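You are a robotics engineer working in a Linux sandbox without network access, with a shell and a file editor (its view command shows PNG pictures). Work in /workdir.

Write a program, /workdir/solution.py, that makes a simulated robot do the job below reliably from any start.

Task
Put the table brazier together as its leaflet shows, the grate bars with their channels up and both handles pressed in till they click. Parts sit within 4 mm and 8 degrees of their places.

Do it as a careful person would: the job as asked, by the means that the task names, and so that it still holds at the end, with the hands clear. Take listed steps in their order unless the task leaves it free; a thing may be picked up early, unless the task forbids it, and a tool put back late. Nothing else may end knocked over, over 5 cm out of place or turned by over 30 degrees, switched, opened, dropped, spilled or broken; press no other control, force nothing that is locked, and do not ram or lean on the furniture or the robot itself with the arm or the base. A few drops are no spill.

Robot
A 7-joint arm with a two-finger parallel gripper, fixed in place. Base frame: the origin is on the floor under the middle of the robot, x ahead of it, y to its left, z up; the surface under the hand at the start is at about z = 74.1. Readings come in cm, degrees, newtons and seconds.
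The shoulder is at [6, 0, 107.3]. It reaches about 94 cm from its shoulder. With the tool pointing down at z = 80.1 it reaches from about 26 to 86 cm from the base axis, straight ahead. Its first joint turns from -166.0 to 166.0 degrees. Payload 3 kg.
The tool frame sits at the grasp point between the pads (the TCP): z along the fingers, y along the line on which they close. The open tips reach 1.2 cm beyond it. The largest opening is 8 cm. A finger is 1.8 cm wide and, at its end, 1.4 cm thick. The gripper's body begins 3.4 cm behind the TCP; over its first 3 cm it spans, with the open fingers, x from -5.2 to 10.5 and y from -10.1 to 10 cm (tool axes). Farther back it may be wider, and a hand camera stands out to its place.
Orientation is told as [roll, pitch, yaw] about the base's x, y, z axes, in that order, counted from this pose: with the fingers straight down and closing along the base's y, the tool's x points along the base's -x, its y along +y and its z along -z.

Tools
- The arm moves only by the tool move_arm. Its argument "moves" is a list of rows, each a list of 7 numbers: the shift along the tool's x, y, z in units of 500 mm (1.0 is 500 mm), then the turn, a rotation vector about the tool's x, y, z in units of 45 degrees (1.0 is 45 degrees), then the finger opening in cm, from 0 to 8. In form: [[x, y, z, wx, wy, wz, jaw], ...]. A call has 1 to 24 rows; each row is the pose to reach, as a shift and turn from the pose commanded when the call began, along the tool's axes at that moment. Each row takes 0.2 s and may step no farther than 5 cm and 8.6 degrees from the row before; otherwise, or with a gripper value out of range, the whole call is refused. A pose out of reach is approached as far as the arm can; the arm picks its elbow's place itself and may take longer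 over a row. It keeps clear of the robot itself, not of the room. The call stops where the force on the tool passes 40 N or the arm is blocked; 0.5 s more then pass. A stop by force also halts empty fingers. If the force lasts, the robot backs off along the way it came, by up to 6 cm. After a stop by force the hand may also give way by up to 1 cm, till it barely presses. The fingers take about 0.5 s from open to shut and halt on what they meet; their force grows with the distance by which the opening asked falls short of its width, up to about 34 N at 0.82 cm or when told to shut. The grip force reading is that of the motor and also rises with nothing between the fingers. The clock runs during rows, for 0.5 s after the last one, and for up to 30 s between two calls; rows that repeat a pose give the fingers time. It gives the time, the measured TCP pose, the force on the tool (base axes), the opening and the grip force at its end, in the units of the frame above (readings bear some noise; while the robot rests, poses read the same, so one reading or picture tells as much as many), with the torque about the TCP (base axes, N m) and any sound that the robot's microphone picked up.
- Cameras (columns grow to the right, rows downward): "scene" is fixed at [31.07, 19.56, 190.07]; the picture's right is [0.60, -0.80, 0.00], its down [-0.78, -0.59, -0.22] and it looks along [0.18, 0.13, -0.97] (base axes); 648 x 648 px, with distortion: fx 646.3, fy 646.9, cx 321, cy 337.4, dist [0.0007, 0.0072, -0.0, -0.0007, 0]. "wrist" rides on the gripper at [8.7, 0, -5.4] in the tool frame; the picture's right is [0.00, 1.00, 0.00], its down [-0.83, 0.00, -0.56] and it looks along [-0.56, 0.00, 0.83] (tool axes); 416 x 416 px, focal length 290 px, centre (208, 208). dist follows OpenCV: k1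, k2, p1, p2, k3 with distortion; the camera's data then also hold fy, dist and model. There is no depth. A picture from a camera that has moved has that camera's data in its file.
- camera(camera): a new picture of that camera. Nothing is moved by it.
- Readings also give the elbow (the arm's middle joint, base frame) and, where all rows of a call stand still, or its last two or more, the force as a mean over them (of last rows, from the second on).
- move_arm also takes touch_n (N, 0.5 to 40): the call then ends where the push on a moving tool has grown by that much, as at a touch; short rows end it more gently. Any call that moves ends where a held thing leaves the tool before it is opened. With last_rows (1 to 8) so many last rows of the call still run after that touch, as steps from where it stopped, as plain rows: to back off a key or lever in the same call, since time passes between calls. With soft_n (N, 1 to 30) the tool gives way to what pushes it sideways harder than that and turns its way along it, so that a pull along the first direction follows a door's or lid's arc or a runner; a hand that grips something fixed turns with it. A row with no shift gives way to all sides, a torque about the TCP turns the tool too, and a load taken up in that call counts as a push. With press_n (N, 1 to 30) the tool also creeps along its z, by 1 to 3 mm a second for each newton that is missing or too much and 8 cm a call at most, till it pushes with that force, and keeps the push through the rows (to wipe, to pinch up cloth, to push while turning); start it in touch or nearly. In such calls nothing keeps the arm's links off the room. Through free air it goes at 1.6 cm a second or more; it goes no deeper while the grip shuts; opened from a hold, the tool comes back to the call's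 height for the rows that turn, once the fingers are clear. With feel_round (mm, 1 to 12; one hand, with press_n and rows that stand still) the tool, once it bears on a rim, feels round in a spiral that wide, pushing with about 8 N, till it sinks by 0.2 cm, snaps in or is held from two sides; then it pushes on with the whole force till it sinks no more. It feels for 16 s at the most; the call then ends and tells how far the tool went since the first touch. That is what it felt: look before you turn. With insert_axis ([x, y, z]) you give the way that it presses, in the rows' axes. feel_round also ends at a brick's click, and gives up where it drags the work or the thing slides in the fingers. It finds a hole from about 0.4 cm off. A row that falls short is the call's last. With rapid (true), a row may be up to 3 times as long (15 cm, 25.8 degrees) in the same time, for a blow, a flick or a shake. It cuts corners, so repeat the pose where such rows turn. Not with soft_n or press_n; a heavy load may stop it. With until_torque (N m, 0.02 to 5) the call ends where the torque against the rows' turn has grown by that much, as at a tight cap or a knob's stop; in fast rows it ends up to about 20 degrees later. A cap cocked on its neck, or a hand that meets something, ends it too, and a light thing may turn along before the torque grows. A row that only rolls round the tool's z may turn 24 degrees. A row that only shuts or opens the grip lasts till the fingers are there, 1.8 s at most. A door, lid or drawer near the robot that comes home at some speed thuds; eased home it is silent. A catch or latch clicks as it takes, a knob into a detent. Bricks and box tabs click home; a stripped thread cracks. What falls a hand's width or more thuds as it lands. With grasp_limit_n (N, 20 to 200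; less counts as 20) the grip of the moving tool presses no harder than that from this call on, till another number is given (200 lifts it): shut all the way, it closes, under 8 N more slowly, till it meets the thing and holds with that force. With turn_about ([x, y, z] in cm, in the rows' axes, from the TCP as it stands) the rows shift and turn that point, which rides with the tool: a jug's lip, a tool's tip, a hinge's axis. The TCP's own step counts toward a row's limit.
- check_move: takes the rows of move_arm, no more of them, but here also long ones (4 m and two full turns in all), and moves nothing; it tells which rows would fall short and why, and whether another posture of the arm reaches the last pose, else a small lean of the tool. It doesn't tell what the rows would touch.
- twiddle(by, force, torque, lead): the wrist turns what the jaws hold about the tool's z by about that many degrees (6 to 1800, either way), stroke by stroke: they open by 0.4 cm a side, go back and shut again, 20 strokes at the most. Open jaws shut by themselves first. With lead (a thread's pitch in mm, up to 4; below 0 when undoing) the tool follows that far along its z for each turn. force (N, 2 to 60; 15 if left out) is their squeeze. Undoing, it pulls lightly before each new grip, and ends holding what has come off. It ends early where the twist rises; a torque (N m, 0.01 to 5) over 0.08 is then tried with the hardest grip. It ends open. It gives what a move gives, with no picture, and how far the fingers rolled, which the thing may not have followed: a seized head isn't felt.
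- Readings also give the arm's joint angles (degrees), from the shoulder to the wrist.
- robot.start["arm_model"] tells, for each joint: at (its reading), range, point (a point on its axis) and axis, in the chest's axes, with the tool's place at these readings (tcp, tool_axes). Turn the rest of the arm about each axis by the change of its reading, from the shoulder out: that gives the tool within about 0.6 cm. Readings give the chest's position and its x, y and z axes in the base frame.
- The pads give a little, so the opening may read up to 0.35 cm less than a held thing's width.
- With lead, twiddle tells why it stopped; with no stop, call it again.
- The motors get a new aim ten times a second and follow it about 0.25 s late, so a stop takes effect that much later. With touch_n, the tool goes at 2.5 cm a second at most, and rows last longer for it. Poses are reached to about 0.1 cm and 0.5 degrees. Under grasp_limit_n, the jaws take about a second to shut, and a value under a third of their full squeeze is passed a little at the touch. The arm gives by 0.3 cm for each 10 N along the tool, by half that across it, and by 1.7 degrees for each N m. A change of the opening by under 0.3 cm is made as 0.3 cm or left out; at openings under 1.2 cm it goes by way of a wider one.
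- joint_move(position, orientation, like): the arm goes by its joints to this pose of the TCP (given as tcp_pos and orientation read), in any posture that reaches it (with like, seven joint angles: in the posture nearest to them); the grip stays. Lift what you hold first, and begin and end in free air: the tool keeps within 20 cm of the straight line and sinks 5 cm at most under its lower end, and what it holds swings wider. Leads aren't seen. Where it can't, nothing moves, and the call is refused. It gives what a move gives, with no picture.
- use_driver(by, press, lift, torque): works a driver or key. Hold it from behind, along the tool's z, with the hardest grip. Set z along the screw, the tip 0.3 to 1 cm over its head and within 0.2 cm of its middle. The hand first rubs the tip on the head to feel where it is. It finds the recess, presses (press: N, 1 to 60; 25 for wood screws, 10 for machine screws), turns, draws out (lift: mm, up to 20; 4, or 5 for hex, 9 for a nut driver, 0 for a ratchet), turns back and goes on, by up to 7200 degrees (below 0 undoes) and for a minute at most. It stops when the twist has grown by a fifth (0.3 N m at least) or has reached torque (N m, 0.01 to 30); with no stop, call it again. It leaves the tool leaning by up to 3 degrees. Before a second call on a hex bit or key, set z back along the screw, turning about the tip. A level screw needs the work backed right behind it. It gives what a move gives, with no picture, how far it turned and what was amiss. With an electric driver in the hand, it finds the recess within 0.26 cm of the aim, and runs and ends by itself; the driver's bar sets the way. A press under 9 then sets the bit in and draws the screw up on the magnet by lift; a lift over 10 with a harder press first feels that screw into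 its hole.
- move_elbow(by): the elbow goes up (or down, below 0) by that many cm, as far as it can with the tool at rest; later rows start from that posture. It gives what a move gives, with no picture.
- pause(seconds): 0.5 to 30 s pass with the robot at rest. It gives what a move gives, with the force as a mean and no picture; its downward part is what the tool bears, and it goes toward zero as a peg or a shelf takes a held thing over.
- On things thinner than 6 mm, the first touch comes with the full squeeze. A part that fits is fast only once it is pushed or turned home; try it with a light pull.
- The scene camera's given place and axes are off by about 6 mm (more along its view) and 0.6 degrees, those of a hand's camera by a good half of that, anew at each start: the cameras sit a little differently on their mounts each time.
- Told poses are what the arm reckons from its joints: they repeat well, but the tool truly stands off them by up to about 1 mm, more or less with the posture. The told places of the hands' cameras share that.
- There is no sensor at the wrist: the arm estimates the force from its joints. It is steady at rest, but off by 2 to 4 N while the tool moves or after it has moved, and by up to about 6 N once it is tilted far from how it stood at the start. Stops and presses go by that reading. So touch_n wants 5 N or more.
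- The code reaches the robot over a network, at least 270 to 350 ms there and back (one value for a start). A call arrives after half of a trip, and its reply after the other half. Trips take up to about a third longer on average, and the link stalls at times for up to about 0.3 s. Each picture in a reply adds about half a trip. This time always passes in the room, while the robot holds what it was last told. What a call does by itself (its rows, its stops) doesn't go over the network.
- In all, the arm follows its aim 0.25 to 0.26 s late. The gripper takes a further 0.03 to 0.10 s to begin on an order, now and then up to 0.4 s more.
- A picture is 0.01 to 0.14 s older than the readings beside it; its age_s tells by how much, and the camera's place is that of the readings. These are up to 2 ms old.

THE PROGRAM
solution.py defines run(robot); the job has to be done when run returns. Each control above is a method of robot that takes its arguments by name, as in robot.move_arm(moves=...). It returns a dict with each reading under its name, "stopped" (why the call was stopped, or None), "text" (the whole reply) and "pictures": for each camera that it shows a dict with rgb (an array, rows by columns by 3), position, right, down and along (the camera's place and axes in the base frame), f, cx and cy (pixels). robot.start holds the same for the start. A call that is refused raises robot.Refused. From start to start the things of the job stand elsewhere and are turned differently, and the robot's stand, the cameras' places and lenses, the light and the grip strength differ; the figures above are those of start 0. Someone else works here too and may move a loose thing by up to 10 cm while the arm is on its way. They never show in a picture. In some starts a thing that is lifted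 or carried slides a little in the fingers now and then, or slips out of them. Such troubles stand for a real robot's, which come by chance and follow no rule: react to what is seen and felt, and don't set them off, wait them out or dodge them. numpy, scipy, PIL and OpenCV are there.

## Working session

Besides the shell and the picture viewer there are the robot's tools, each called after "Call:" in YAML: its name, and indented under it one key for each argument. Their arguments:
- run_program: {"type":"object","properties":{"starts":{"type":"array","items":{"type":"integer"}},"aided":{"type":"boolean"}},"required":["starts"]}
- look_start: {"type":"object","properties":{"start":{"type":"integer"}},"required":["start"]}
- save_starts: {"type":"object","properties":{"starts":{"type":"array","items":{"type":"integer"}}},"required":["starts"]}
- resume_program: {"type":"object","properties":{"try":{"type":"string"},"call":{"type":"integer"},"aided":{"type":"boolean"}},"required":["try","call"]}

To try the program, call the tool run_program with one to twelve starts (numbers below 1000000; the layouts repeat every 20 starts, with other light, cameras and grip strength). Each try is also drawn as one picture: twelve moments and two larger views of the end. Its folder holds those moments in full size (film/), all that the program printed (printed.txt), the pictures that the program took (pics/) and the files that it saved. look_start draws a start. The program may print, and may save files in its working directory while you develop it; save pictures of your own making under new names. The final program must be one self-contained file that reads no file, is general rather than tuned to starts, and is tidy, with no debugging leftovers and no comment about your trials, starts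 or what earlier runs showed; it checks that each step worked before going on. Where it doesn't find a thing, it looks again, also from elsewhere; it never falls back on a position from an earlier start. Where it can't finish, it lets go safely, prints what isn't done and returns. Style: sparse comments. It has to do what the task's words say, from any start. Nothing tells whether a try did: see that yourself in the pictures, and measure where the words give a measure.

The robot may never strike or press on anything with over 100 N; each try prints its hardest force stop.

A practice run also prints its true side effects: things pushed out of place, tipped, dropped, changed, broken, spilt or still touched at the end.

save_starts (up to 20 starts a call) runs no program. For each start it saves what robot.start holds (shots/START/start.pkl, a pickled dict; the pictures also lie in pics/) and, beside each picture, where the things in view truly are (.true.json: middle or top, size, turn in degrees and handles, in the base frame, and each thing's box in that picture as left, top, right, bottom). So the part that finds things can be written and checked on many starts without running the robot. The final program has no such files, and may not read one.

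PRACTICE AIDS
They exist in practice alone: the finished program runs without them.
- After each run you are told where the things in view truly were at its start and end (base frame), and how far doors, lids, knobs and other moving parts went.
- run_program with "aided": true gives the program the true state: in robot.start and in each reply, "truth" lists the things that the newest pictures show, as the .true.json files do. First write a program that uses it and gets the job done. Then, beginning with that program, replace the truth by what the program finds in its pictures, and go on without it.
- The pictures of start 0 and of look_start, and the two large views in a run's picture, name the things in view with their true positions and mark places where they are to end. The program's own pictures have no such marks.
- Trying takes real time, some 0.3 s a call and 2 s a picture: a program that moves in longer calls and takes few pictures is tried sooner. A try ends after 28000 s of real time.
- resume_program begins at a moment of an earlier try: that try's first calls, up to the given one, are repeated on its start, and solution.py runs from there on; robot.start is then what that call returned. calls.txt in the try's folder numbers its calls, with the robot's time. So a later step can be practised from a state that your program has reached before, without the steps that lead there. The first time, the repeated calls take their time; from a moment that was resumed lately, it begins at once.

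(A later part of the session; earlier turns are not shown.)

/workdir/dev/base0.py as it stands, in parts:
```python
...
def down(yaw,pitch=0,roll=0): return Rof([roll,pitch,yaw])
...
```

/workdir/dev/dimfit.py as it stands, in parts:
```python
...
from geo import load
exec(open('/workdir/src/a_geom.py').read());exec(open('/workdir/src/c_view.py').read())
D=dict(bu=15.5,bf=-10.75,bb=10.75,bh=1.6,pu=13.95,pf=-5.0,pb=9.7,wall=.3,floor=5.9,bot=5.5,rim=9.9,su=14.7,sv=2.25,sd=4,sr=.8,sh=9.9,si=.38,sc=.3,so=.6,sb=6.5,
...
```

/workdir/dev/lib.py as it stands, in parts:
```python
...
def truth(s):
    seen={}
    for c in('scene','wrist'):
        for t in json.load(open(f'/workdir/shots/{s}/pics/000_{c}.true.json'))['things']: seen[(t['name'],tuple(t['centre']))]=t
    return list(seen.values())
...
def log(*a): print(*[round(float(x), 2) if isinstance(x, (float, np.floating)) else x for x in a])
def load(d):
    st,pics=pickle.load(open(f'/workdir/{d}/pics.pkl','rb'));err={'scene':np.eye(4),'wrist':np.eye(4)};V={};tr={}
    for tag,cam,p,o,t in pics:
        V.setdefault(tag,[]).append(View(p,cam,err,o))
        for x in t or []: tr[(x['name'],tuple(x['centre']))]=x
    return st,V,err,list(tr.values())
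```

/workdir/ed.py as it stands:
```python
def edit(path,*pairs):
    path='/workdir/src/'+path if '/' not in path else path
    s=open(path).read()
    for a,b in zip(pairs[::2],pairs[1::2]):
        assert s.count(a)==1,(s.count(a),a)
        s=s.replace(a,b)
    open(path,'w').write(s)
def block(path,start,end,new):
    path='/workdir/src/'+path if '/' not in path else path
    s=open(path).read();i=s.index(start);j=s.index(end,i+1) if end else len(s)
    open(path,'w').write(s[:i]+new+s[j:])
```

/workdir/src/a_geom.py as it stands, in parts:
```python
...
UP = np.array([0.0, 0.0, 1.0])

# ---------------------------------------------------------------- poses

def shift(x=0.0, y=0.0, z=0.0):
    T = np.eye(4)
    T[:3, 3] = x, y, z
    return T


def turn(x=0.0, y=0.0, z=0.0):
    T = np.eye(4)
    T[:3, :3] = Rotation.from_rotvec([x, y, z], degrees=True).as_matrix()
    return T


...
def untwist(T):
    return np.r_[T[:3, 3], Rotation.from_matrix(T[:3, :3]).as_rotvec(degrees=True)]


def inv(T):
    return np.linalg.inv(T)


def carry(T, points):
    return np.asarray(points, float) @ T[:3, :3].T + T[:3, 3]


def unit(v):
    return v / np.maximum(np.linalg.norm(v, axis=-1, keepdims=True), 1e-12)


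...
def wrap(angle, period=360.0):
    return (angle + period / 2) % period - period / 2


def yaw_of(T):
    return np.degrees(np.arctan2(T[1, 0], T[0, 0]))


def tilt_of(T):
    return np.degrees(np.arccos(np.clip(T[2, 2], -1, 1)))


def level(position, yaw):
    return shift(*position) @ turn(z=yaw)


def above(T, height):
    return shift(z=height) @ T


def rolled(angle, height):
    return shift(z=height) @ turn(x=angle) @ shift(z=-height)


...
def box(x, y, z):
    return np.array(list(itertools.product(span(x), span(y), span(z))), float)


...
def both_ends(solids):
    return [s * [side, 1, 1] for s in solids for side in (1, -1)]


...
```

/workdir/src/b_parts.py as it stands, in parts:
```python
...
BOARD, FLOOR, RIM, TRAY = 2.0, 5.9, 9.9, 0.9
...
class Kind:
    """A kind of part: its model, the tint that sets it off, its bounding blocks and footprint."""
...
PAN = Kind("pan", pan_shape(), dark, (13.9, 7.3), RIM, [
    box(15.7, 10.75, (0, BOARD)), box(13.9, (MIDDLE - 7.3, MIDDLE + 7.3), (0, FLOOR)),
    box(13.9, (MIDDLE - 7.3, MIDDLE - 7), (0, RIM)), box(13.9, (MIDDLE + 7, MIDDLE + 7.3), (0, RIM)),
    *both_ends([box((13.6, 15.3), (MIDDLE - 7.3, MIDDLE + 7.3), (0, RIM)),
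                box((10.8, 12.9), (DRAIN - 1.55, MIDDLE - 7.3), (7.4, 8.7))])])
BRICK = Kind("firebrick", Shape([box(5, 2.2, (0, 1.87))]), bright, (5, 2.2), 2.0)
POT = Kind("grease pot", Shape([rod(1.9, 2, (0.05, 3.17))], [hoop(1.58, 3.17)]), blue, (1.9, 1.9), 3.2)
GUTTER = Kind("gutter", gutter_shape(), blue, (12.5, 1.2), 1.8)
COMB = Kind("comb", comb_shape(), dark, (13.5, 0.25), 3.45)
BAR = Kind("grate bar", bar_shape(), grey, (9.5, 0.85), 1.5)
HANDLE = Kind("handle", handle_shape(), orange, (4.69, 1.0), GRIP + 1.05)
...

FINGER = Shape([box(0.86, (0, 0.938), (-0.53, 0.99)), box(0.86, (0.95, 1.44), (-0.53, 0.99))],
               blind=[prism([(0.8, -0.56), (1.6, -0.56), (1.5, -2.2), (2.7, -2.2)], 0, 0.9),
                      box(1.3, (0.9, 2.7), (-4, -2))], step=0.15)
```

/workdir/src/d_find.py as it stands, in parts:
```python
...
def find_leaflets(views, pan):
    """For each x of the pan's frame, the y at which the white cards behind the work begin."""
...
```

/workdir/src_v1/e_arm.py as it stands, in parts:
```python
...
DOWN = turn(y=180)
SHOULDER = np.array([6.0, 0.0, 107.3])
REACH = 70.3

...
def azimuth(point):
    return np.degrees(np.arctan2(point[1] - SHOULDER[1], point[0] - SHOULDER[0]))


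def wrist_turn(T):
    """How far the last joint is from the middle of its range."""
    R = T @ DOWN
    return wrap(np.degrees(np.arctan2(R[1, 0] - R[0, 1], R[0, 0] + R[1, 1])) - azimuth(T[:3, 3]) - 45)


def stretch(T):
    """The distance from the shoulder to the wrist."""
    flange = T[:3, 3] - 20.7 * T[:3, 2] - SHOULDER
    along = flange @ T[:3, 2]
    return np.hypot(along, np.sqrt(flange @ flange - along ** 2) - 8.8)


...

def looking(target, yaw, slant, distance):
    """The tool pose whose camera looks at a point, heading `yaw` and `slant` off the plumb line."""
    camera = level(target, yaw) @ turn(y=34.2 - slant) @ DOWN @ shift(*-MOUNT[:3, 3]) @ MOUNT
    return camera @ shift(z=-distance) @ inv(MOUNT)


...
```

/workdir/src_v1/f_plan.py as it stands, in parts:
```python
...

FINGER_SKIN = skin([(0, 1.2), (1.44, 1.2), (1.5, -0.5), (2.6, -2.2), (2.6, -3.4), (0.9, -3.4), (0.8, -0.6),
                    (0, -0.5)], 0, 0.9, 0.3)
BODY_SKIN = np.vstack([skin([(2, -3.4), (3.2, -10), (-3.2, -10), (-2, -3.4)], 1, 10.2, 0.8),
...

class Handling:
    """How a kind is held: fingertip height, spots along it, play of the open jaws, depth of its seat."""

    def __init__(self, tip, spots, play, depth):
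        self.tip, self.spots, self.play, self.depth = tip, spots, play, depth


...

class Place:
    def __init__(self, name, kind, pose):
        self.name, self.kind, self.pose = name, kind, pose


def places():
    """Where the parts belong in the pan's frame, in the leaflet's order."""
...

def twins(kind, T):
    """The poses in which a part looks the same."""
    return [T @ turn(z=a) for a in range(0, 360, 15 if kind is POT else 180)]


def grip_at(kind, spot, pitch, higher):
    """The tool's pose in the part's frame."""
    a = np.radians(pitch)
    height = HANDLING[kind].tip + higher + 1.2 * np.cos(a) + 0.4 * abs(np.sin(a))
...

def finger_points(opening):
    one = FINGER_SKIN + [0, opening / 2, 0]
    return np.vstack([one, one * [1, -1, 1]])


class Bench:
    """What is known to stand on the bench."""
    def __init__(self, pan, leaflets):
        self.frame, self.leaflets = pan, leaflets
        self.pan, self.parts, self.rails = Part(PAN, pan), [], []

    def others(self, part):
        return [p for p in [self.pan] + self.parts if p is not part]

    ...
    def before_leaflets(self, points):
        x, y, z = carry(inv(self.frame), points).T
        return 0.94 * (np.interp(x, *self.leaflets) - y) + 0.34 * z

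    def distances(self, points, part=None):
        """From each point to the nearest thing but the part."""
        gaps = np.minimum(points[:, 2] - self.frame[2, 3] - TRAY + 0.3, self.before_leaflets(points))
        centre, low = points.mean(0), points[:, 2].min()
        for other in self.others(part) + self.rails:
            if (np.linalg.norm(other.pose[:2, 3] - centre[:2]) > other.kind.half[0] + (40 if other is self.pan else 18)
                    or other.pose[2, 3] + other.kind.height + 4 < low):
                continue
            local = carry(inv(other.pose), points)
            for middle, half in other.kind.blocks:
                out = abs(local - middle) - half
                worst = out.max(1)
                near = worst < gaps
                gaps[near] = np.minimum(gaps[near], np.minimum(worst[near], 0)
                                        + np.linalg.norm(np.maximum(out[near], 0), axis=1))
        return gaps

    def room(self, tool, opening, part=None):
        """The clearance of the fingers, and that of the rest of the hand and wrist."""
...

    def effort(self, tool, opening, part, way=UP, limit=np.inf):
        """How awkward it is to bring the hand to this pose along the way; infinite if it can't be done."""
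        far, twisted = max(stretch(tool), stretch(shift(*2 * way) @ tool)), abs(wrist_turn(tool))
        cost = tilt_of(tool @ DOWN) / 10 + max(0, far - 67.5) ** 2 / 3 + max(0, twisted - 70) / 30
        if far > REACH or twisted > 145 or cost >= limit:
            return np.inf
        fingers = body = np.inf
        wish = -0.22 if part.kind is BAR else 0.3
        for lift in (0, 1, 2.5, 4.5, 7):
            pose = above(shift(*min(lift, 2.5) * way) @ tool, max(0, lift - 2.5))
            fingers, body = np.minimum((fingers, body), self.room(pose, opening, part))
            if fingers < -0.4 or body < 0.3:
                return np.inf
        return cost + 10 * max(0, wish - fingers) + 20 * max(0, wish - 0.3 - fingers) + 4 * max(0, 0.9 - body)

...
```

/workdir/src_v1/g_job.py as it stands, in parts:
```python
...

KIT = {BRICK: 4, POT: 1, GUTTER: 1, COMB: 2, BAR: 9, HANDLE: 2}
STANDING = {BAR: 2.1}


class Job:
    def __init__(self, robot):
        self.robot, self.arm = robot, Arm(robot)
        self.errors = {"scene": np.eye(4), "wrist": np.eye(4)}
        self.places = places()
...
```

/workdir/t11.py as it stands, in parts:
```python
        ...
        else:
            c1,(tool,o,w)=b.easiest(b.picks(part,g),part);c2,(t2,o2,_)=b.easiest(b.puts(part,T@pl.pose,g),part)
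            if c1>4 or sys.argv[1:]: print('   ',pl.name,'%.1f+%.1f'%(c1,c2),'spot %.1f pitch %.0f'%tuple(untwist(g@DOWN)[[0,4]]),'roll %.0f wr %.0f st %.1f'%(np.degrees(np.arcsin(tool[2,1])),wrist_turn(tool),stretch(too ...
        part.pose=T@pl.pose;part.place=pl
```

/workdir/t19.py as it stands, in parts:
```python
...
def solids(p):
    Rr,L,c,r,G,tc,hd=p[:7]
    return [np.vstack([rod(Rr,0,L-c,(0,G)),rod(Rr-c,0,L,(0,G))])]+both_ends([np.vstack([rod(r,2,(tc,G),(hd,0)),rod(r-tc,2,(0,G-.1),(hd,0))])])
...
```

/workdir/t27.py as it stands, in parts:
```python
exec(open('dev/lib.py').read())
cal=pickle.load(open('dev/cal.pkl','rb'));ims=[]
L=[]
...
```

```bash
cd /workdir && python3 - <<'E'
from ed import *
block('b_parts.py','RAILS = ','\nFINGER =','''KIT = {BRICK: 4, POT: 1, GUTTER: 1, COMB: 2, BAR: 9, HANDLE: 2}

# What parts stand in on their trays, in the part's frame, and how high over the bench if not on the tray.
STANDS = {BAR: Kind("rack", None, None, (6.6, 2.1), 1.1, both_ends([box((5.4, 6.6), 2.1, (-1.2, 1.1))])),
          COMB: Kind("blocks", None, None, (11, 0.9), 1.6, both_ends([box((8.4, 11), 0.9, (0, 1.6))])),
          HANDLE: Kind("pegs", None, None, (4.7, 0.7), 3.0, both_ends([box((3.3, 4.7), 0.7, (0, 3))]))}
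STANDING = {BAR: 2.1}
''')
block('a_geom.py','def rolled','# ------','')
block('f_plan.py','class Handling','class Place','''class Pinch:
    """A way for the pads to lie on a part. Its frame is in the middle of their hold, z toward the hand."""

    def __init__(self, kind, depth, roll=0.0, pitch=0.0):
        self.round = kind is HANDLE or abs(pitch) == 90
        self.tilt = np.array([roll, pitch], float)
        section = carry(turn(*-self.tilt), kind.shape.solids[0] if self.round else kind.shape.corners)
        low, high = section.min(0), section.max(0)
        self.width, self.depth = high[1] - low[1], depth
        self.frame = turn(*self.tilt) @ shift(*(low + high)[:2] / 2, high[2] - depth / 2)


class Grip:
    """A pinch taken at a spot along the part, with the hand pitched and less than fully down."""

    def __init__(self, pinch, spot, pitch, higher):
        a = np.radians(pitch)
        height = higher - pinch.depth / 2 + 1.2 * np.cos(a) + 0.4 * abs(np.sin(a))
        self.pinch, self.hand = pinch, shift(spot, 0, height) @ turn(y=pitch) @ DOWN
        self.hold = inv(pinch.frame @ self.hand)


class Handling:
    """For a kind: pinches, spots and heights to grip at, play of the open jaws, depth of its seat."""

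    def __init__(self, pinches, spots, heights, play, seat):
        self.pinches, self.spots, self.heights, self.play, self.seat = pinches, spots, heights, play, seat


HANDLING = {
    BRICK: Handling([Pinch(BRICK, 1.2)], (0, 1.5, -1.5, 3, -3), (0, 0.35), 1.2, 1.4),
    POT: Handling([Pinch(POT, 1.6)], (0,), (0, 0.4), 1.2, 0.9),
    GUTTER: Handling([Pinch(GUTTER, 1.2)], (-4.6, 0, 4.6, -7, 7), (0,), 0.9, 1.1),
    COMB: Handling([Pinch(COMB, 1.42)], (-1.5, 1.5, -4.5, 4.5), (0, 0.6), 1.2, 1.9),
    BAR: Handling([Pinch(BAR, 0.77)], (-2, -3.8, 0, 3.8, -8.1, 8.1), (0,), 0.26, 1.3),
    HANDLE: Handling([Pinch(HANDLE, 2.25, a) for a in sorted(range(-30, 31, 10), key=abs)],
                     (0, -2, 2), (0,), 1.2, 3.3)}


class Part:
    def __init__(self, kind, pose):
        self.kind, self.pose, self.place = kind, pose, None

    @property
    def centre(self):
        return carry(self.pose, [0, 0, self.kind.height / 2])


class Move:
    """The hand brought in along `way` to `tool`, with the part at `pose`."""

    def __init__(self, cost, pose, tool, opening, way=UP):
        self.cost, self.pose, self.tool, self.opening, self.way = cost, pose, tool, opening, way

    def back(self, distance):
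        return shift(*distance * self.way) @ self.tool


''')
block('f_plan.py','def twins','def finger_points','''def twins(kind, T):
    """The poses in which a part looks the same."""
    if kind is BRICK and T[2, 2] < -0.2:
        T = T @ shift(z=1.87) @ turn(x=180)
    return [T @ turn(z=a) for a in range(0, 360, 15 if kind is POT else 180)]


''')
edit('f_plan.py','self.pan, self.parts, self.rails = Part(PAN, pan), [], []','self.pan, self.parts, self.stands, self.failed = Part(PAN, pan), [], [], []',
'+ self.rails','+ self.stands',
'''        gaps = np.minimum(points[:, 2] - self.frame[2, 3] - TRAY + 0.3, self.before_leaflets(points))
''','''        gaps = np.minimum(points[:, 2] - self.ground(part) + 0.3, self.before_leaflets(points))
''','''    def distances(''','''    def ground(self, part):
        """The level of the trays, or of the bench if the part lies on that."""
        low = carry(part.pose, part.kind.shape.corners)[:, 2].min() if part else np.inf
        return self.frame[2, 3] + TRAY * (low > self.frame[2, 3] + TRAY / 2)

    def distances(''')
block('f_plan.py','    def effort',None,'''    def effort(self, move, part, limit):
        """How awkward a move is; infinite if it can't be made within the limit."""
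        far, twisted = max(stretch(move.tool), stretch(move.back(2))), abs(wrist_turn(move.tool))
        cost = move.cost + tilt_of(move.tool @ DOWN) / 10 + max(0, far - 67.5) ** 2 / 3 + max(0, twisted - 70) / 30
        cost += 4 * sum(np.linalg.norm((T - move.tool)[:3, 3]) < 1.2 for T in self.failed)
        if far > REACH or twisted > 145 or cost >= limit:
            return np.inf
        fingers = body = np.inf
        wish = -0.22 if part.kind is BAR else 0.3
        for lift in (0, 1, 2.5, 4.5, 7):
            pose = above(move.back(min(lift, 2.5)), max(0, lift - 2.5))
            fingers, body = np.minimum((fingers, body), self.room(pose, move.opening, part))
            tight = 10 * max(0, wish - fingers) + 20 * max(0, wish - 0.3 - fingers) + 4 * max(0, 0.9 - body)
            if fingers < -0.4 or body < 0.3 or cost + tight >= limit:
                return np.inf
        return cost + tight

    def picks(self, part, grip):
        """Moves that take a part with this grip. Pads that come askew turn the part square."""
        pinch, full, ground = grip.pinch, HANDLING[part.kind].play, self.ground(part)
        most = 8 if pinch.round or part.kind is POT else 30
        for T in twins(part.kind, part.pose):
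            F = T @ pinch.frame
            plumb = -np.degrees(np.arctan2(F[2, 1], F[2, 2]))
            for roll in [0] * int(abs(plumb) > 6) + list(plumb + np.arange(-60, 61, 4)):
                if abs(roll) > most:
                    continue
                tool = F @ turn(x=roll) @ grip.hand
                if stretch(tool) > REACH or tool[2, 2] > -0.4:
                    continue
                askew = abs(np.sin(np.radians(roll))) * (abs(roll) > 3 and not pinch.round)
                way = unit(np.cross(np.cross(tool[:3, 1], UP), tool[:3, 1]))
                for play in {full, min(full, 0.4)}:
                    opening = pinch.width + play + askew * pinch.depth
                    lift = max(0, ground + 0.1 - carry(tool, finger_points(opening))[:, 2].min())
                    if lift < 0.7 * pinch.depth:
                        yield Move(12 * askew + 4 * lift + full - play, T, above(tool, lift), opening, way)

    def puts(self, part, goal, hold, width):
        """Moves that set a part, held so, into its place."""
        kind = part.kind
        if kind is BAR:
            beside = [(inv(goal) @ p.pose)[1, 3] for p in self.others(part) if p.kind is BAR and p.place]
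            away = -sum(np.sign(y) for y in beside if abs(y) < 4)
            goal = goal @ shift(0, 0.25 * away, 0.22 * abs(away))
        for T in twins(kind, goal):
            for roll in (0, 3, -3, 5, -5) if kind is BRICK else (0,):
                pose = T @ shift(z=kind.half[1] * abs(np.sin(np.radians(roll)))) @ turn(x=roll)
                yield Move(abs(roll) / 4, pose, pose @ inv(hold), width + 0.1)

    def easiest(self, moves, part, limit=np.inf):
        best = np.inf, None
        for move in sorted(moves, key=lambda m: m.cost + abs(wrist_turn(m.tool)) / 100):
            cost = self.effort(move, part, min(limit, best[0]))
            if cost < best[0]:
                best = cost, move
        return best

    def plan(self, part, goal, limit=np.inf):
        """The grip with which a part is best taken and set down at the goal."""
        handling, best = HANDLING[part.kind], None
        for pinch, pitch, higher, (rank, spot) in itertools.product(
                handling.pinches, PITCHES, handling.heights, enumerate(handling.spots)):
            cost = 0.6 * rank + 2 * higher
            if cost + abs(pitch) / 10 >= limit:
                continue
            grip = Grip(pinch, spot, pitch, higher)
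            cost += self.easiest(self.picks(part, grip), part, limit - cost)[0]
            if cost < limit:
                cost += self.easiest(self.puts(part, goal, grip.hold, pinch.width), part, limit - cost)[0]
            if cost < limit:
                limit, best = cost, grip
        return limit, best
''')
edit('f_plan.py','\nFINGER_SKIN =','PITCHES = (0, -6, 6, -12, 12, -20, 20, -28, 28, -36, 36)\n\nFINGER_SKIN =')
edit('e_arm.py','REACH = 70.3','REACH = 70.8')
s=open('t11.py').read()
s=s.replace("c1,(tool,o,w)=b.easiest(b.picks(part,g),part);c2,(t2,o2,_)=b.easiest(b.puts(part,T@pl.pose,g),part)","c1,m=b.easiest(b.picks(part,g),part);tool,o=m.tool,m.opening;c2,m=b.easiest(b.puts(part,T@pl.pose,g.hold,g.pinch.width),part);t2,o2=m.tool,m.opening").replace("untwist(g@DOWN)[[0,4]]","untwist(g.hand@DOWN)[[0,2,4]]").replace("spot %.1f pitch","spot %.1f z %.1f pitch")
open('t11.py','w').write(s)
edit('g_job.py','KIT = {BRICK: 4, POT: 1, GUTTER: 1, COMB: 2, BAR: 9, HANDLE: 2}\nSTANDING = {BAR: 2.1}\n','')
E
rm dev/stock.pkl; python3 t11.py; python3 t11.py 0
```

```text
runs/007_start25 19
    comb 2 5.6+0.0 spot -1.5 z 1.1 pitch -0 roll -20 wr 43 st 31.8 [2.07 1.  ] | roll -0 wr 42 st 47.9 [0.85 4.03] 3.7s
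    grate bar 9 4.2+0.0 spot -3.8 z 0.8 pitch -0 roll -12 wr 30 st 69.4 [1.32 1.98] | roll -0 wr -61 st 51.2 [-0.04  4.02] 0.2s
runs/007_start7 19
    comb 1 4.7+0.0 spot -1.5 z 1.1 pitch -0 roll -16 wr 31 st 24.8 [1.11 1.2 ] | roll 0 wr 38 st 53.5 [0.85 5.45] 2.1s
    comb 2 6.5+0.0 spot -1.5 z 1.1 pitch -0 roll -20 wr 32 st 27.4 [1.82 0.71] | roll 0 wr 37 st 41.8 [0.85 4.03] 3.6s
runs/008_start0 19
    comb 2 5.8+0.0 spot -1.5 z 1.1 pitch -0 roll -20 wr 49 st 34.9 [2.1  0.97] | roll 0 wr 50 st 51.1 [0.85 4.03] 4.2s
runs/008_start10 19
    comb 1 4.6+0.0 spot -1.5 z 1.1 pitch -0 roll -16 wr 36 st 27.9 [1.11 1.17] | roll 0 wr 41 st 57.1 [0.85 5.45] 2.1s
    comb 2 6.7+0.0 spot -1.5 z 1.1 pitch -0 roll -20 wr 37 st 30.5 [1.78 0.65] | roll 0 wr 40 st 45.4 [0.85 4.03] 4.2s
runs/008_start21 19
    comb 1 4.8+0.1 spot -1.5 z 1.1 pitch -0 roll -16 wr 24 st 39.3 [1.13 1.25] | roll 0 wr 31 st 67.9 [0.85 5.45] 2.1s
    comb 2 6.8+0.0 spot -1.5 z 1.1 pitch -0 roll -20 wr 25 st 41.8 [2.09 0.7 ] | roll 0 wr 29 st 56.5 [0.85 4.03] 3.6s
    grate bar 8 6.5+2.0 spot -2.0 z 0.9 pitch -20 roll -12 wr 2 st 69.8 [0.01 1.25] | roll -0 wr -69 st 57.1 [0.04 3.2 ] 0.4s
    grate bar 9 NONE inf
runs/008_start34 19
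    comb 2 5.0+0.0 spot -1.5 z 1.1 pitch -0 roll -16 wr 21 st 42.5 [2.3  0.81] | roll 0 wr 28 st 58.4 [0.85 4.03] 2.4s
    grate bar 8 9.9+0.6 spot -3.8 z 0.9 pitch -6 roll -16 wr 3 st 70.2 [0.07 1.28] | roll -0 wr -70 st 61.4 [0.04 3.83] 0.3s
    grate bar 9 11.7+0.7 spot -3.8 z 0.9 pitch -6 roll -28 wr 6 st 70.5 [0.87 1.02] | roll -0 wr -72 st 62.7 [0.04 3.83] 0.3s
runs/008_start36 19
    firebrick 2 5.4+1.7 spot 0.0 z 0.9 pitch -0 roll -16 wr 69 st 53.7 [0.38 3.21] | roll -5 wr -39 st 58.8 [0.36 2.2 ] 3.3s
    comb 2 5.7+0.0 spot -1.5 z 1.1 pitch -0 roll -20 wr 44 st 36.4 [2.19 1.05] | roll -0 wr 45 st 52.4 [0.85 4.03] 3.2s
    handle 2 4.8+0.6 spot 2.0 z 0.1 pitch 6 roll 0 wr 133 st 69.0 [2.94 0.59] | roll 0 wr -34 st 63.7 [0.95 5.41] 3.7s
runs/008_start37 19
    comb 1 5.0+0.5 spot -1.5 z 0.5 pitch -0 roll -16 wr 45 st 30.1 [0.97 0.78] | roll -0 wr 44 st 60.1 [0.25 4.85] 2.3s
    comb 2 6.0+0.0 spot -1.5 z 1.1 pitch -0 roll -20 wr 45 st 32.5 [2.13 0.8 ] | roll -0 wr 44 st 48.3 [0.85 4.03] 4.5s
runs/008_start6 19
    comb 2 4.9+0.0 spot -1.5 z 1.1 pitch -0 roll -16 wr 22 st 40.7 [2.33 0.8 ] | roll 0 wr 25 st 56.0 [0.85 4.03] 2.5s
    grate bar 7 8.8+0.0 spot -2.0 z 0.8 pitch -0 roll -24 wr 12 st 68.7 [-0.17  1.7 ] | roll 0 wr -70 st 61.7 [0.04 4.02] 0.4s
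    grate bar 8 10.6+1.3 spot -2.0 z 0.9 pitch -12 roll -20 wr 14 st 70.4 [1.74 1.11] | roll 0 wr -72 st 59.4 [0.04 3.59] 0.3s
    grate bar 9 NONE inf
runs/008_start9 19
    comb 1 4.6+0.0 spot -1.5 z 1.1 pitch -0 roll -16 wr 45 st 31.1 [1.13 0.96] | roll -0 wr 45 st 59.8 [0.85 5.45] 2.4s
    comb 2 7.3+0.0 spot -1.5 z 1.1 pitch -0 roll -24 wr 45 st 33.2 [1.2  0.78] | roll -0 wr 45 st 48.0 [0.85 4.03] 6.3s
runs/008_start0 19
    firebrick 1 0.3+2.0 spot 0.0 z 1.0 pitch -6 roll -0 wr -72 st 53.4 [2.21 3.56] | roll 5 wr -50 st 55.0 [0.31 2.01] 0.9s
    firebrick 2 0.3+1.8 spot 0.0 z 0.9 pitch -0 roll 0 wr 80 st 55.3 [1.13 3.6 ] | roll -5 wr -34 st 57.8 [0.36 2.2 ] 0.7s
    firebrick 3 0.2+0.3 spot 0.0 z 0.6 pitch -0 roll -0 wr 76 st 61.6 [0.97 3.26] | roll -0 wr -44 st 56.9 [0.27 1.3 ] 0.0s
    firebrick 4 3.0+0.3 spot 0.0 z 0.6 pitch -0 roll -8 wr 50 st 68.8 [0.41 4.14] | roll -0 wr -39 st 57.3 [0.27 1.3 ] 0.2s
    grease pot 1.9+3.5 spot 0.0 z 0.4 pitch -0 roll 12 wr -57 st 35.3 [1.41 3.67] | roll 0 wr 139 st 47.3 [1.57 0.6 ] 2.1s
    gutter 0.4+1.4 spot -4.6 z 0.6 pitch -0 roll -4 wr 54 st 32.1 [0.46 2.02] | roll 0 wr 54 st 47.3 [0.16 3.07] 0.2s
    comb 1 3.5+0.0 spot -1.5 z 1.1 pitch -0 roll -12 wr 49 st 33.1 [1.14 0.89] | roll 0 wr 49 st 62.8 [0.85 5.45] 1.4s
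    comb 2 5.8+0.0 spot -1.5 z 1.1 pitch -0 roll -20 wr 49 st 34.9 [2.1  0.97] | roll 0 wr 50 st 51.1 [0.85 4.03] 4.4s
    grate bar 1 0.0+0.0 spot -2.0 z 0.8 pitch -0 roll 0 wr 28 st 42.1 [0.12 3.76] | roll -0 wr -31 st 55.7 [1.35 4.35] 0.0s
    grate bar 2 0.0+0.0 spot -2.0 z 0.8 pitch -0 roll -0 wr 29 st 45.3 [0.12 3.91] | roll -0 wr -34 st 55.0 [0.04 4.02] 0.0s
    grate bar 3 0.0+0.0 spot -2.0 z 0.8 pitch -0 roll 0 wr 30 st 48.5 [0.15 3.8 ] | roll -0 wr -36 st 54.5 [0.04 4.02] 0.0s
    grate bar 4 0.0+0.0 spot -2.0 z 0.8 pitch -0 roll 0 wr 31 st 51.8 [0.12 3.77] | roll -0 wr -39 st 54.1 [0.04 4.02] 0.0s
    grate bar 5 0.0+0.0 spot -2.0 z 0.8 pitch -0 roll 0 wr 32 st 55.1 [0.1  3.77] | roll -0 wr -42 st 53.8 [0.04 4.02] 0.0s
    grate bar 6 0.0+0.0 spot -2.0 z 0.8 pitch -0 roll -0 wr 32 st 58.4 [0.14 3.8 ] | roll -0 wr -44 st 53.7 [0.04 4.02] 0.0s
    grate bar 7 0.0+0.0 spot -2.0 z 0.8 pitch -0 roll 0 wr 33 st 61.7 [0.1  3.77] | roll -0 wr -47 st 53.8 [0.04 4.02] 0.1s
    grate bar 8 0.1+0.0 spot -2.0 z 0.8 pitch -0 roll -0 wr 33 st 65.0 [0.27 3.96] | roll -0 wr -50 st 54.0 [0.04 4.02] 0.0s
    grate bar 9 0.4+0.0 spot -2.0 z 0.8 pitch -0 roll -0 wr 34 st 68.5 [1.91 5.02] | roll -0 wr -53 st 54.3 [0.04 4.02] 0.0s
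    handle 1 0.1+0.0 spot -2.0 z 0.1 pitch -0 roll 0 wr -18 st 48.7 [5.34 1.8 ] | roll -0 wr -55 st 55.7 [1.  5.6] 0.2s
    handle 2 0.9+0.0 spot -2.0 z 0.1 pitch -0 roll -0 wr -42 st 69.1 [2.77 1.07] | roll -0 wr -29 st 57.4 [1.  5.6] 0.2s
```

```bash
cd /workdir && cat > t28.py <<'E'
exec(open('dev/lib.py').read())
cal=pickle.load(open('dev/cal.pkl','rb'));stock=pickle.load(open('dev/stock.pkl','rb'));K={k.name:k for k in KIT}
REACH=71.6
for d in('runs/008_start21','runs/008_start6'):
    st,V,err,tr=load(d);T,e=cal[d];err.update(e)
    b=Bench(T,find_leaflets(V['over'],T));P=places()
    bars=sorted([t for t in tr if 'bar' in t['name']],key=lambda t:np.hypot(t['centre'][0]-6,t['centre'][1]))
    y0=yaw_of([p for n,p in stock[d] if n=='grate bar'][0])
    poses=[level([*t['centre'][:2],T[2,3]+2.1],y0) for t in bars];b.stands=[Part(STANDS[BAR],p) for p in poses]
    for pl in P[:16]: b.parts.append(Part(pl.kind,T@pl.pose));b.parts[-1].place=pl
    part=Part(BAR,poses[-1]);b.parts.append(part);print(d,'shoulder in bar frame',carry(inv(part.pose),SHOULDER),'bar in pan',(inv(T)@part.pose)[:3,3],yaw_of(inv(T)@part.pose))
    for pitch in(0,-12,12,-20,20,-28,28,-36,36,-45,45):
        line=''
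        for spot in(-8.1,-3.8,-2,2,3.8,8.1):
            g=Grip(HANDLING[BAR].pinches[0],spot,pitch,0);c,m=b.easiest(b.picks(part,g),part);c2,m2=b.easiest(b.puts(part,T@P[16].pose,g.hold,1.7),part)
            if m: line+=' | %.0f: %.0f+%.0f st%.1f r%.0f w%.0f'%(spot,c,c2,stretch(m.tool),np.degrees(np.arcsin(m.tool[2,1])),wrist_turn(m.tool))
        print(pitch,line)
E
python3 t28.py; python3 - <<'E'
import pickle
s=pickle.load(open('/workdir/shots/0/start.pkl','rb'));print(s['arm_model'])
E
```

```text
runs/008_start21 shoulder in bar frame [-62.16  62.98  30.91] bar in pan [-30.4    6.56   2.11] 170.0041673124543
0 
-12  | -2: 15+1 st71.4 r-24 w4
12 
-20  | -2: 13+2 st71.6 r-16 w4
20 
-28 
28 
-36 
36 
-45 
45 
runs/008_start6 shoulder in bar frame [ 47.39 -75.83  31.95] bar in pan [-31.04   6.18   2.1 ] 5.873577901642871
0 
-12 
12 
-20 
20 
-28 
28 
-36 
36 
-45 
45 
{'at': [14.69, -15.08, 0.1, 146.95, 0.03, 48.09, 14.76], 'range': [[-164.0, 164.0], [-99.0, 99.0], [-164.0, 164.0], [6.0, 174.0], [-164.0, 164.0], [-33.0, 179.0], [-209.0, 119.0]], 'point': [[6.0, 0.0, 0.0], [6.0, 0.0, 0.0], [-1.95, -2.09, 30.51], [5.75, -0.05, 32.66], [38.72, 8.65, 13.17], [38.72, 8.65, 13.17], [47.24, 10.89, 2.47]], 'axis': [[0.0, 0.0, 1.0], [-0.2537, 0.9673, 0.0], [-0.2516, -0.066, 0.9656], [-0.2553, 0.9669, -0.0005], [0.72, 0.1898, -0.6675], [-0.255, 0.9669, -0.0001], [0.0006, 0.0001, -1.0]], 'slides': [False, False, False, False, False, False, False], 'tcp': [47.24, 10.89, -7.53], 'tool_axes': [[-1.0, -0.0002, -0.0006], [-0.0002, 1.0, 0.0001], [0.0006, 0.0001, -1.0]]}
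```

```bash
cd /workdir && python3 - <<'E'
from ed import *
block('e_arm.py','def wrist_turn','def looking','''def from_flange(T):
    return (SHOULDER - T[:3, 3]) @ T[:3, :3] + [0, 0, 20.7]


def wrist_turn(T):
    """How far the last joint is from the middle of its range."""
    x, y, _ = from_flange(T)
    return wrap(np.degrees(np.arctan2(y, x)) - 45)


def stretch(T):
    """The distance from the shoulder to the wrist."""
    x, y, z = from_flange(T)
    return np.hypot(z, np.hypot(x, y) - 8.8)


def heading_of(T):
    """The tool's turn about the plumb line, counted on as the wrist winds."""
    R = T @ DOWN
    guess = wrist_turn(T) + azimuth(T[:3, 3]) + 45
    return guess + wrap(np.degrees(np.arctan2(R[1, 0] - R[0, 1], R[0, 0] + R[1, 1])) - guess)


def between(A, B, shares):
    """Tool poses on the way from A to B, turning the way that the wrist allows."""
    a, b = (np.r_[T[:3, 3], heading_of(T), untwist(turn(z=-heading_of(T)) @ T @ DOWN)[3:]] for T in (A, B))
    return [level(v[:3], v[3]) @ turn(*v[4:]) @ DOWN for v in (a + t * (b - a) for t in shares)]


''')
edit('f_plan.py','twisted > 145','twisted > 156','-36, 36)','-36, 36, 45)')
E
sed -i 's/^REACH=71.6/REACH=71/' t28.py; python3 t28.py; cat > t29.py <<'E'
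exec(open('dev/lib.py').read())
import re
E=[]
for f in glob.glob('runs/015*/log.txt'):
    for l in open(f):
        if 'mv#' in l:
            a=[np.array(x.split(),float) for x in re.findall(r'\[([-\d. e]*)\]',l)]
            T=shift(*a[0]);T[:3,:3]=Rotation.from_euler('xyz',a[1],degrees=True).as_matrix();T=T@DOWN
            E.append((stretch(T),tilt_of(T@DOWN),wrist_turn(T),-(a[5][6]+45)))
E=np.array(E)
for lo,hi in((20,40),(40,55),(55,65),(65,72)):
  for w0,w1 in((-170,-100),(-100,-30),(-30,30),(30,100),(100,170)):
    m=(E[:,0]>lo)&(E[:,0]<hi)&(E[:,2]>w0)&(E[:,2]<w1);d=E[m,3]-E[m,2]
    if m.any(): print(lo,w0,m.sum(),np.percentile(d,[0,50,100]).round(),end=' | ')
  print()
E
python3 t29.py
```

```text
runs/008_start21 shoulder in bar frame [-62.16  62.98  30.91] bar in pan [-30.4    6.56   2.11] 170.0041673124543
0 
-12 
12 
-20 
20 
-28 
28 
-36 
36 
-45 
45 
runs/008_start6 shoulder in bar frame [ 47.39 -75.83  31.95] bar in pan [-31.04   6.18   2.1 ] 5.873577901642871
0 
-12 
12 
-20 
20 
-28 
28 
-36 
36 
-45 
45 
20 -100 26 [-14.   4.  48.] | 20 -30 44 [-9. 25. 88.] | 20 30 93 [-10.  14.  58.] | 20 100 5 [30. 40. 43.] | 
40 -170 3 [ 4. 13. 14.] | 40 -100 328 [-26.   5.  38.] | 40 -30 39 [-18.   7.  31.] | 40 30 159 [-27.   3.  43.] | 40 100 13 [-14.  -6.   8.] | 
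55 -170 5 [ 4. 12. 25.] | 55 -100 279 [-6.  9. 23.] | 55 -30 65 [-19.   1.  20.] | 55 30 101 [-16.  -1.  18.] | 55 100 1 [-11. -11. -11.] | 
65 -100 11 [-2.  7. 16.] | 65 -30 56 [-10.   4.  14.] | 65 30 35 [-6.  0.  4.] | 
```

```bash
cd /workdir && cat > t30.py <<'E'
s=open('t28.py').read().split("    for pitch in")[0]
s+='''    for pitch in(12,20,28,36,45):
      for spot in(8.1,3.8):
        g=Grip(HANDLING[BAR].pinches[0],spot,pitch,0);ms=list(b.picks(part,g))
        print(pitch,spot,*['r%.0f st%.1f w%.0f %s'%(np.degrees(np.arcsin(m.tool[2,1])),stretch(m.tool),wrist_turn(m.tool),np.array(b.room(m.tool,m.opening,part)).round(1)) for m in ms[::2]],sep=' | ')
'''
exec(s)
E
python3 t30.py
```

```text
runs/008_start21 shoulder in bar frame [-62.16  62.98  30.91] bar in pan [-30.4    6.56   2.11] 170.0041673124543
12 | 8.1 | r8 st70.3 w-173 [0.4 0.6] | r16 st68.7 w-175 [0.4 0.7] | r24 st67.3 w-178 [0.4 0.3]
12 | 3.8 | r20 st70.8 w-179 [0.6 0.1] | r28 st69.7 w177 [ 0.4 -0.4]
20 | 8.1 | r0 st70.9 w-168 [ 0.2 -0.4] | r8 st69.1 w-168 [ 0.2 -0.3] | r16 st67.6 w-169 [ 0.2 -0.2] | r24 st66.5 w-171 [ 0.2 -1.4]
20 | 3.8 | r16 st70.4 w-172 [0.6 0.2] | r24 st69.3 w-174 [ 0.4 -0.8]
28 | 8.1 | r-4 st70.6 w-164 [ 0.2 -0.8] | r4 st68.9 w-163 [ 0.2 -1. ] | r12 st67.5 w-162 [ 0.1 -2. ] | r20 st66.4 w-162 [ 0.1 -3.3] | r28 st65.6 w-163 [ 0.1 -4.5]
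28 | 3.8 | r8 st70.8 w-165 [ 0.7 -1.5] | r16 st69.6 w-165 [ 0.5 -2.6] | r24 st68.6 w-166 [ 0.2 -3.8]
36 | 8.1 | r-8 st70.5 w-161 [ 0.1 -2.6] | r0 st68.9 w-158 [ 0.3 -3. ] | r8 st67.5 w-155 [ 0.1 -3.9] | r16 st66.4 w-153 [ 0.1 -5. ] | r24 st65.6 w-151 [ 0.1 -5.4]
36 | 3.8 | r4 st70.7 w-159 [ 0.7 -3.6] | r12 st69.5 w-157 [ 0.5 -4.5] | r20 st68.7 w-156 [ 0.2 -5.8] | r28 st68.1 w-155 [-0.2 -6. ]
45 | 8.1 | r-12 st70.3 w-157 [ 0.1 -5.2] | r-4 st68.9 w-153 [ 0.3 -5.5] | r4 st67.6 w-149 [ 0.3 -6.1] | r12 st66.6 w-144 [ 0.1 -5.9] | r20 st65.8 w-139 [ 0.  -5.6] | r28 st65.4 w-134 [ 0.  -4.6]
45 | 3.8 | r0 st70.7 w-153 [ 0.7 -5.7] | r8 st69.6 w-149 [ 0.4 -6.5] | r16 st68.8 w-145 [ 0.1 -6.8] | r24 st68.2 w-141 [-0.2 -6.6]
runs/008_start6 shoulder in bar frame [ 47.39 -75.83  31.95] bar in pan [-31.04   6.18   2.1 ] 5.873577901642871
12 | 8.1 | r20 st70.4 w-159 [0.4 0.5] | r28 st69.1 w-161 [ 0.4 -0.9]
12 | 3.8
20 | 8.1 | r16 st70.6 w-152 [ 0.2 -0.4] | r24 st69.2 w-152 [ 0.2 -2.1]
20 | 3.8 | r28 st70.6 w-156 [ 0.3 -2.8]
28 | 8.1 | r16 st70.2 w-145 [ 0.1 -2.4] | r24 st68.9 w-142 [ 0.1 -4.2]
28 | 3.8 | r24 st70.8 w-146 [ 0.3 -4.2]
36 | 8.1 | r12 st70.8 w-139 [ 0.1 -3.7] | r20 st69.5 w-135 [ 0.1 -5.1] | r28 st68.5 w-130 [ 0.1 -6.5]
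36 | 3.8 | r24 st70.7 w-136 [ 0.  -6.2]
45 | 8.1 | r12 st70.8 w-131 [ 0. -6.] | r20 st69.6 w-125 [ 0.  -6.4] | r28 st68.7 w-118 [ 0.  -5.9]
45 | 3.8 | r24 st70.9 w-125 [-0.2 -6.4]
```

```bash
cd /workdir && python3 - <<'E'
exec(open('dev/lib.py').read())
import collections
c=collections.Counter()
for s in range(40):
    tr=truth(s);c.update(t['name'] for t in tr)
    bars=[t for t in tr if 'bar' in t['name']];pan=[t for t in tr if 'pan' in t['name']]
    far=max(tr,key=lambda t:np.linalg.norm(t['centre']-SHOULDER))
    print(s,len(bars),'%.0f'%max([np.linalg.norm(t['centre']-SHOULDER) for t in bars]+[0]),'' if 'bar' in far['name'] else '%s %.0f'%(far['name'][-5:],np.linalg.norm(far['centre']-SHOULDER)),end=' | ')
print(c)
E
```

```text
0 9 83  | 1 9 94  | 2 9 85  | 3 9 88  | 4 9 87  | 5 9 88  | 6 9 95  | 7 9 84  | 8 9 90  | 9 9 86  | 10 9 84  | 11 9 86  | 12 9 88  | 13 9 79  | 14 9 94  | 15 9 88  | 16 9 86  | 17 9 80  | 18 9 90  | 19 9 83  | 20 9 83  | 21 9 93  | 22 9 85  | 23 9 88  | 24 9 87  | 25 9 88  | 26 9 95  | 27 9 85  | 28 9 91  | 29 9 86  | 30 9 84  | 31 9 86  | 32 9 87  | 33 9 78  | 34 9 93  | 35 9 88  | 36 9 86  | 37 9 79  | 38 9 90  | 39 9 83  | Counter({'grate bar': 360, 'small firebrick': 120, 'grate comb': 80, 'brazier pan': 40, 'grease gutter': 40})
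```

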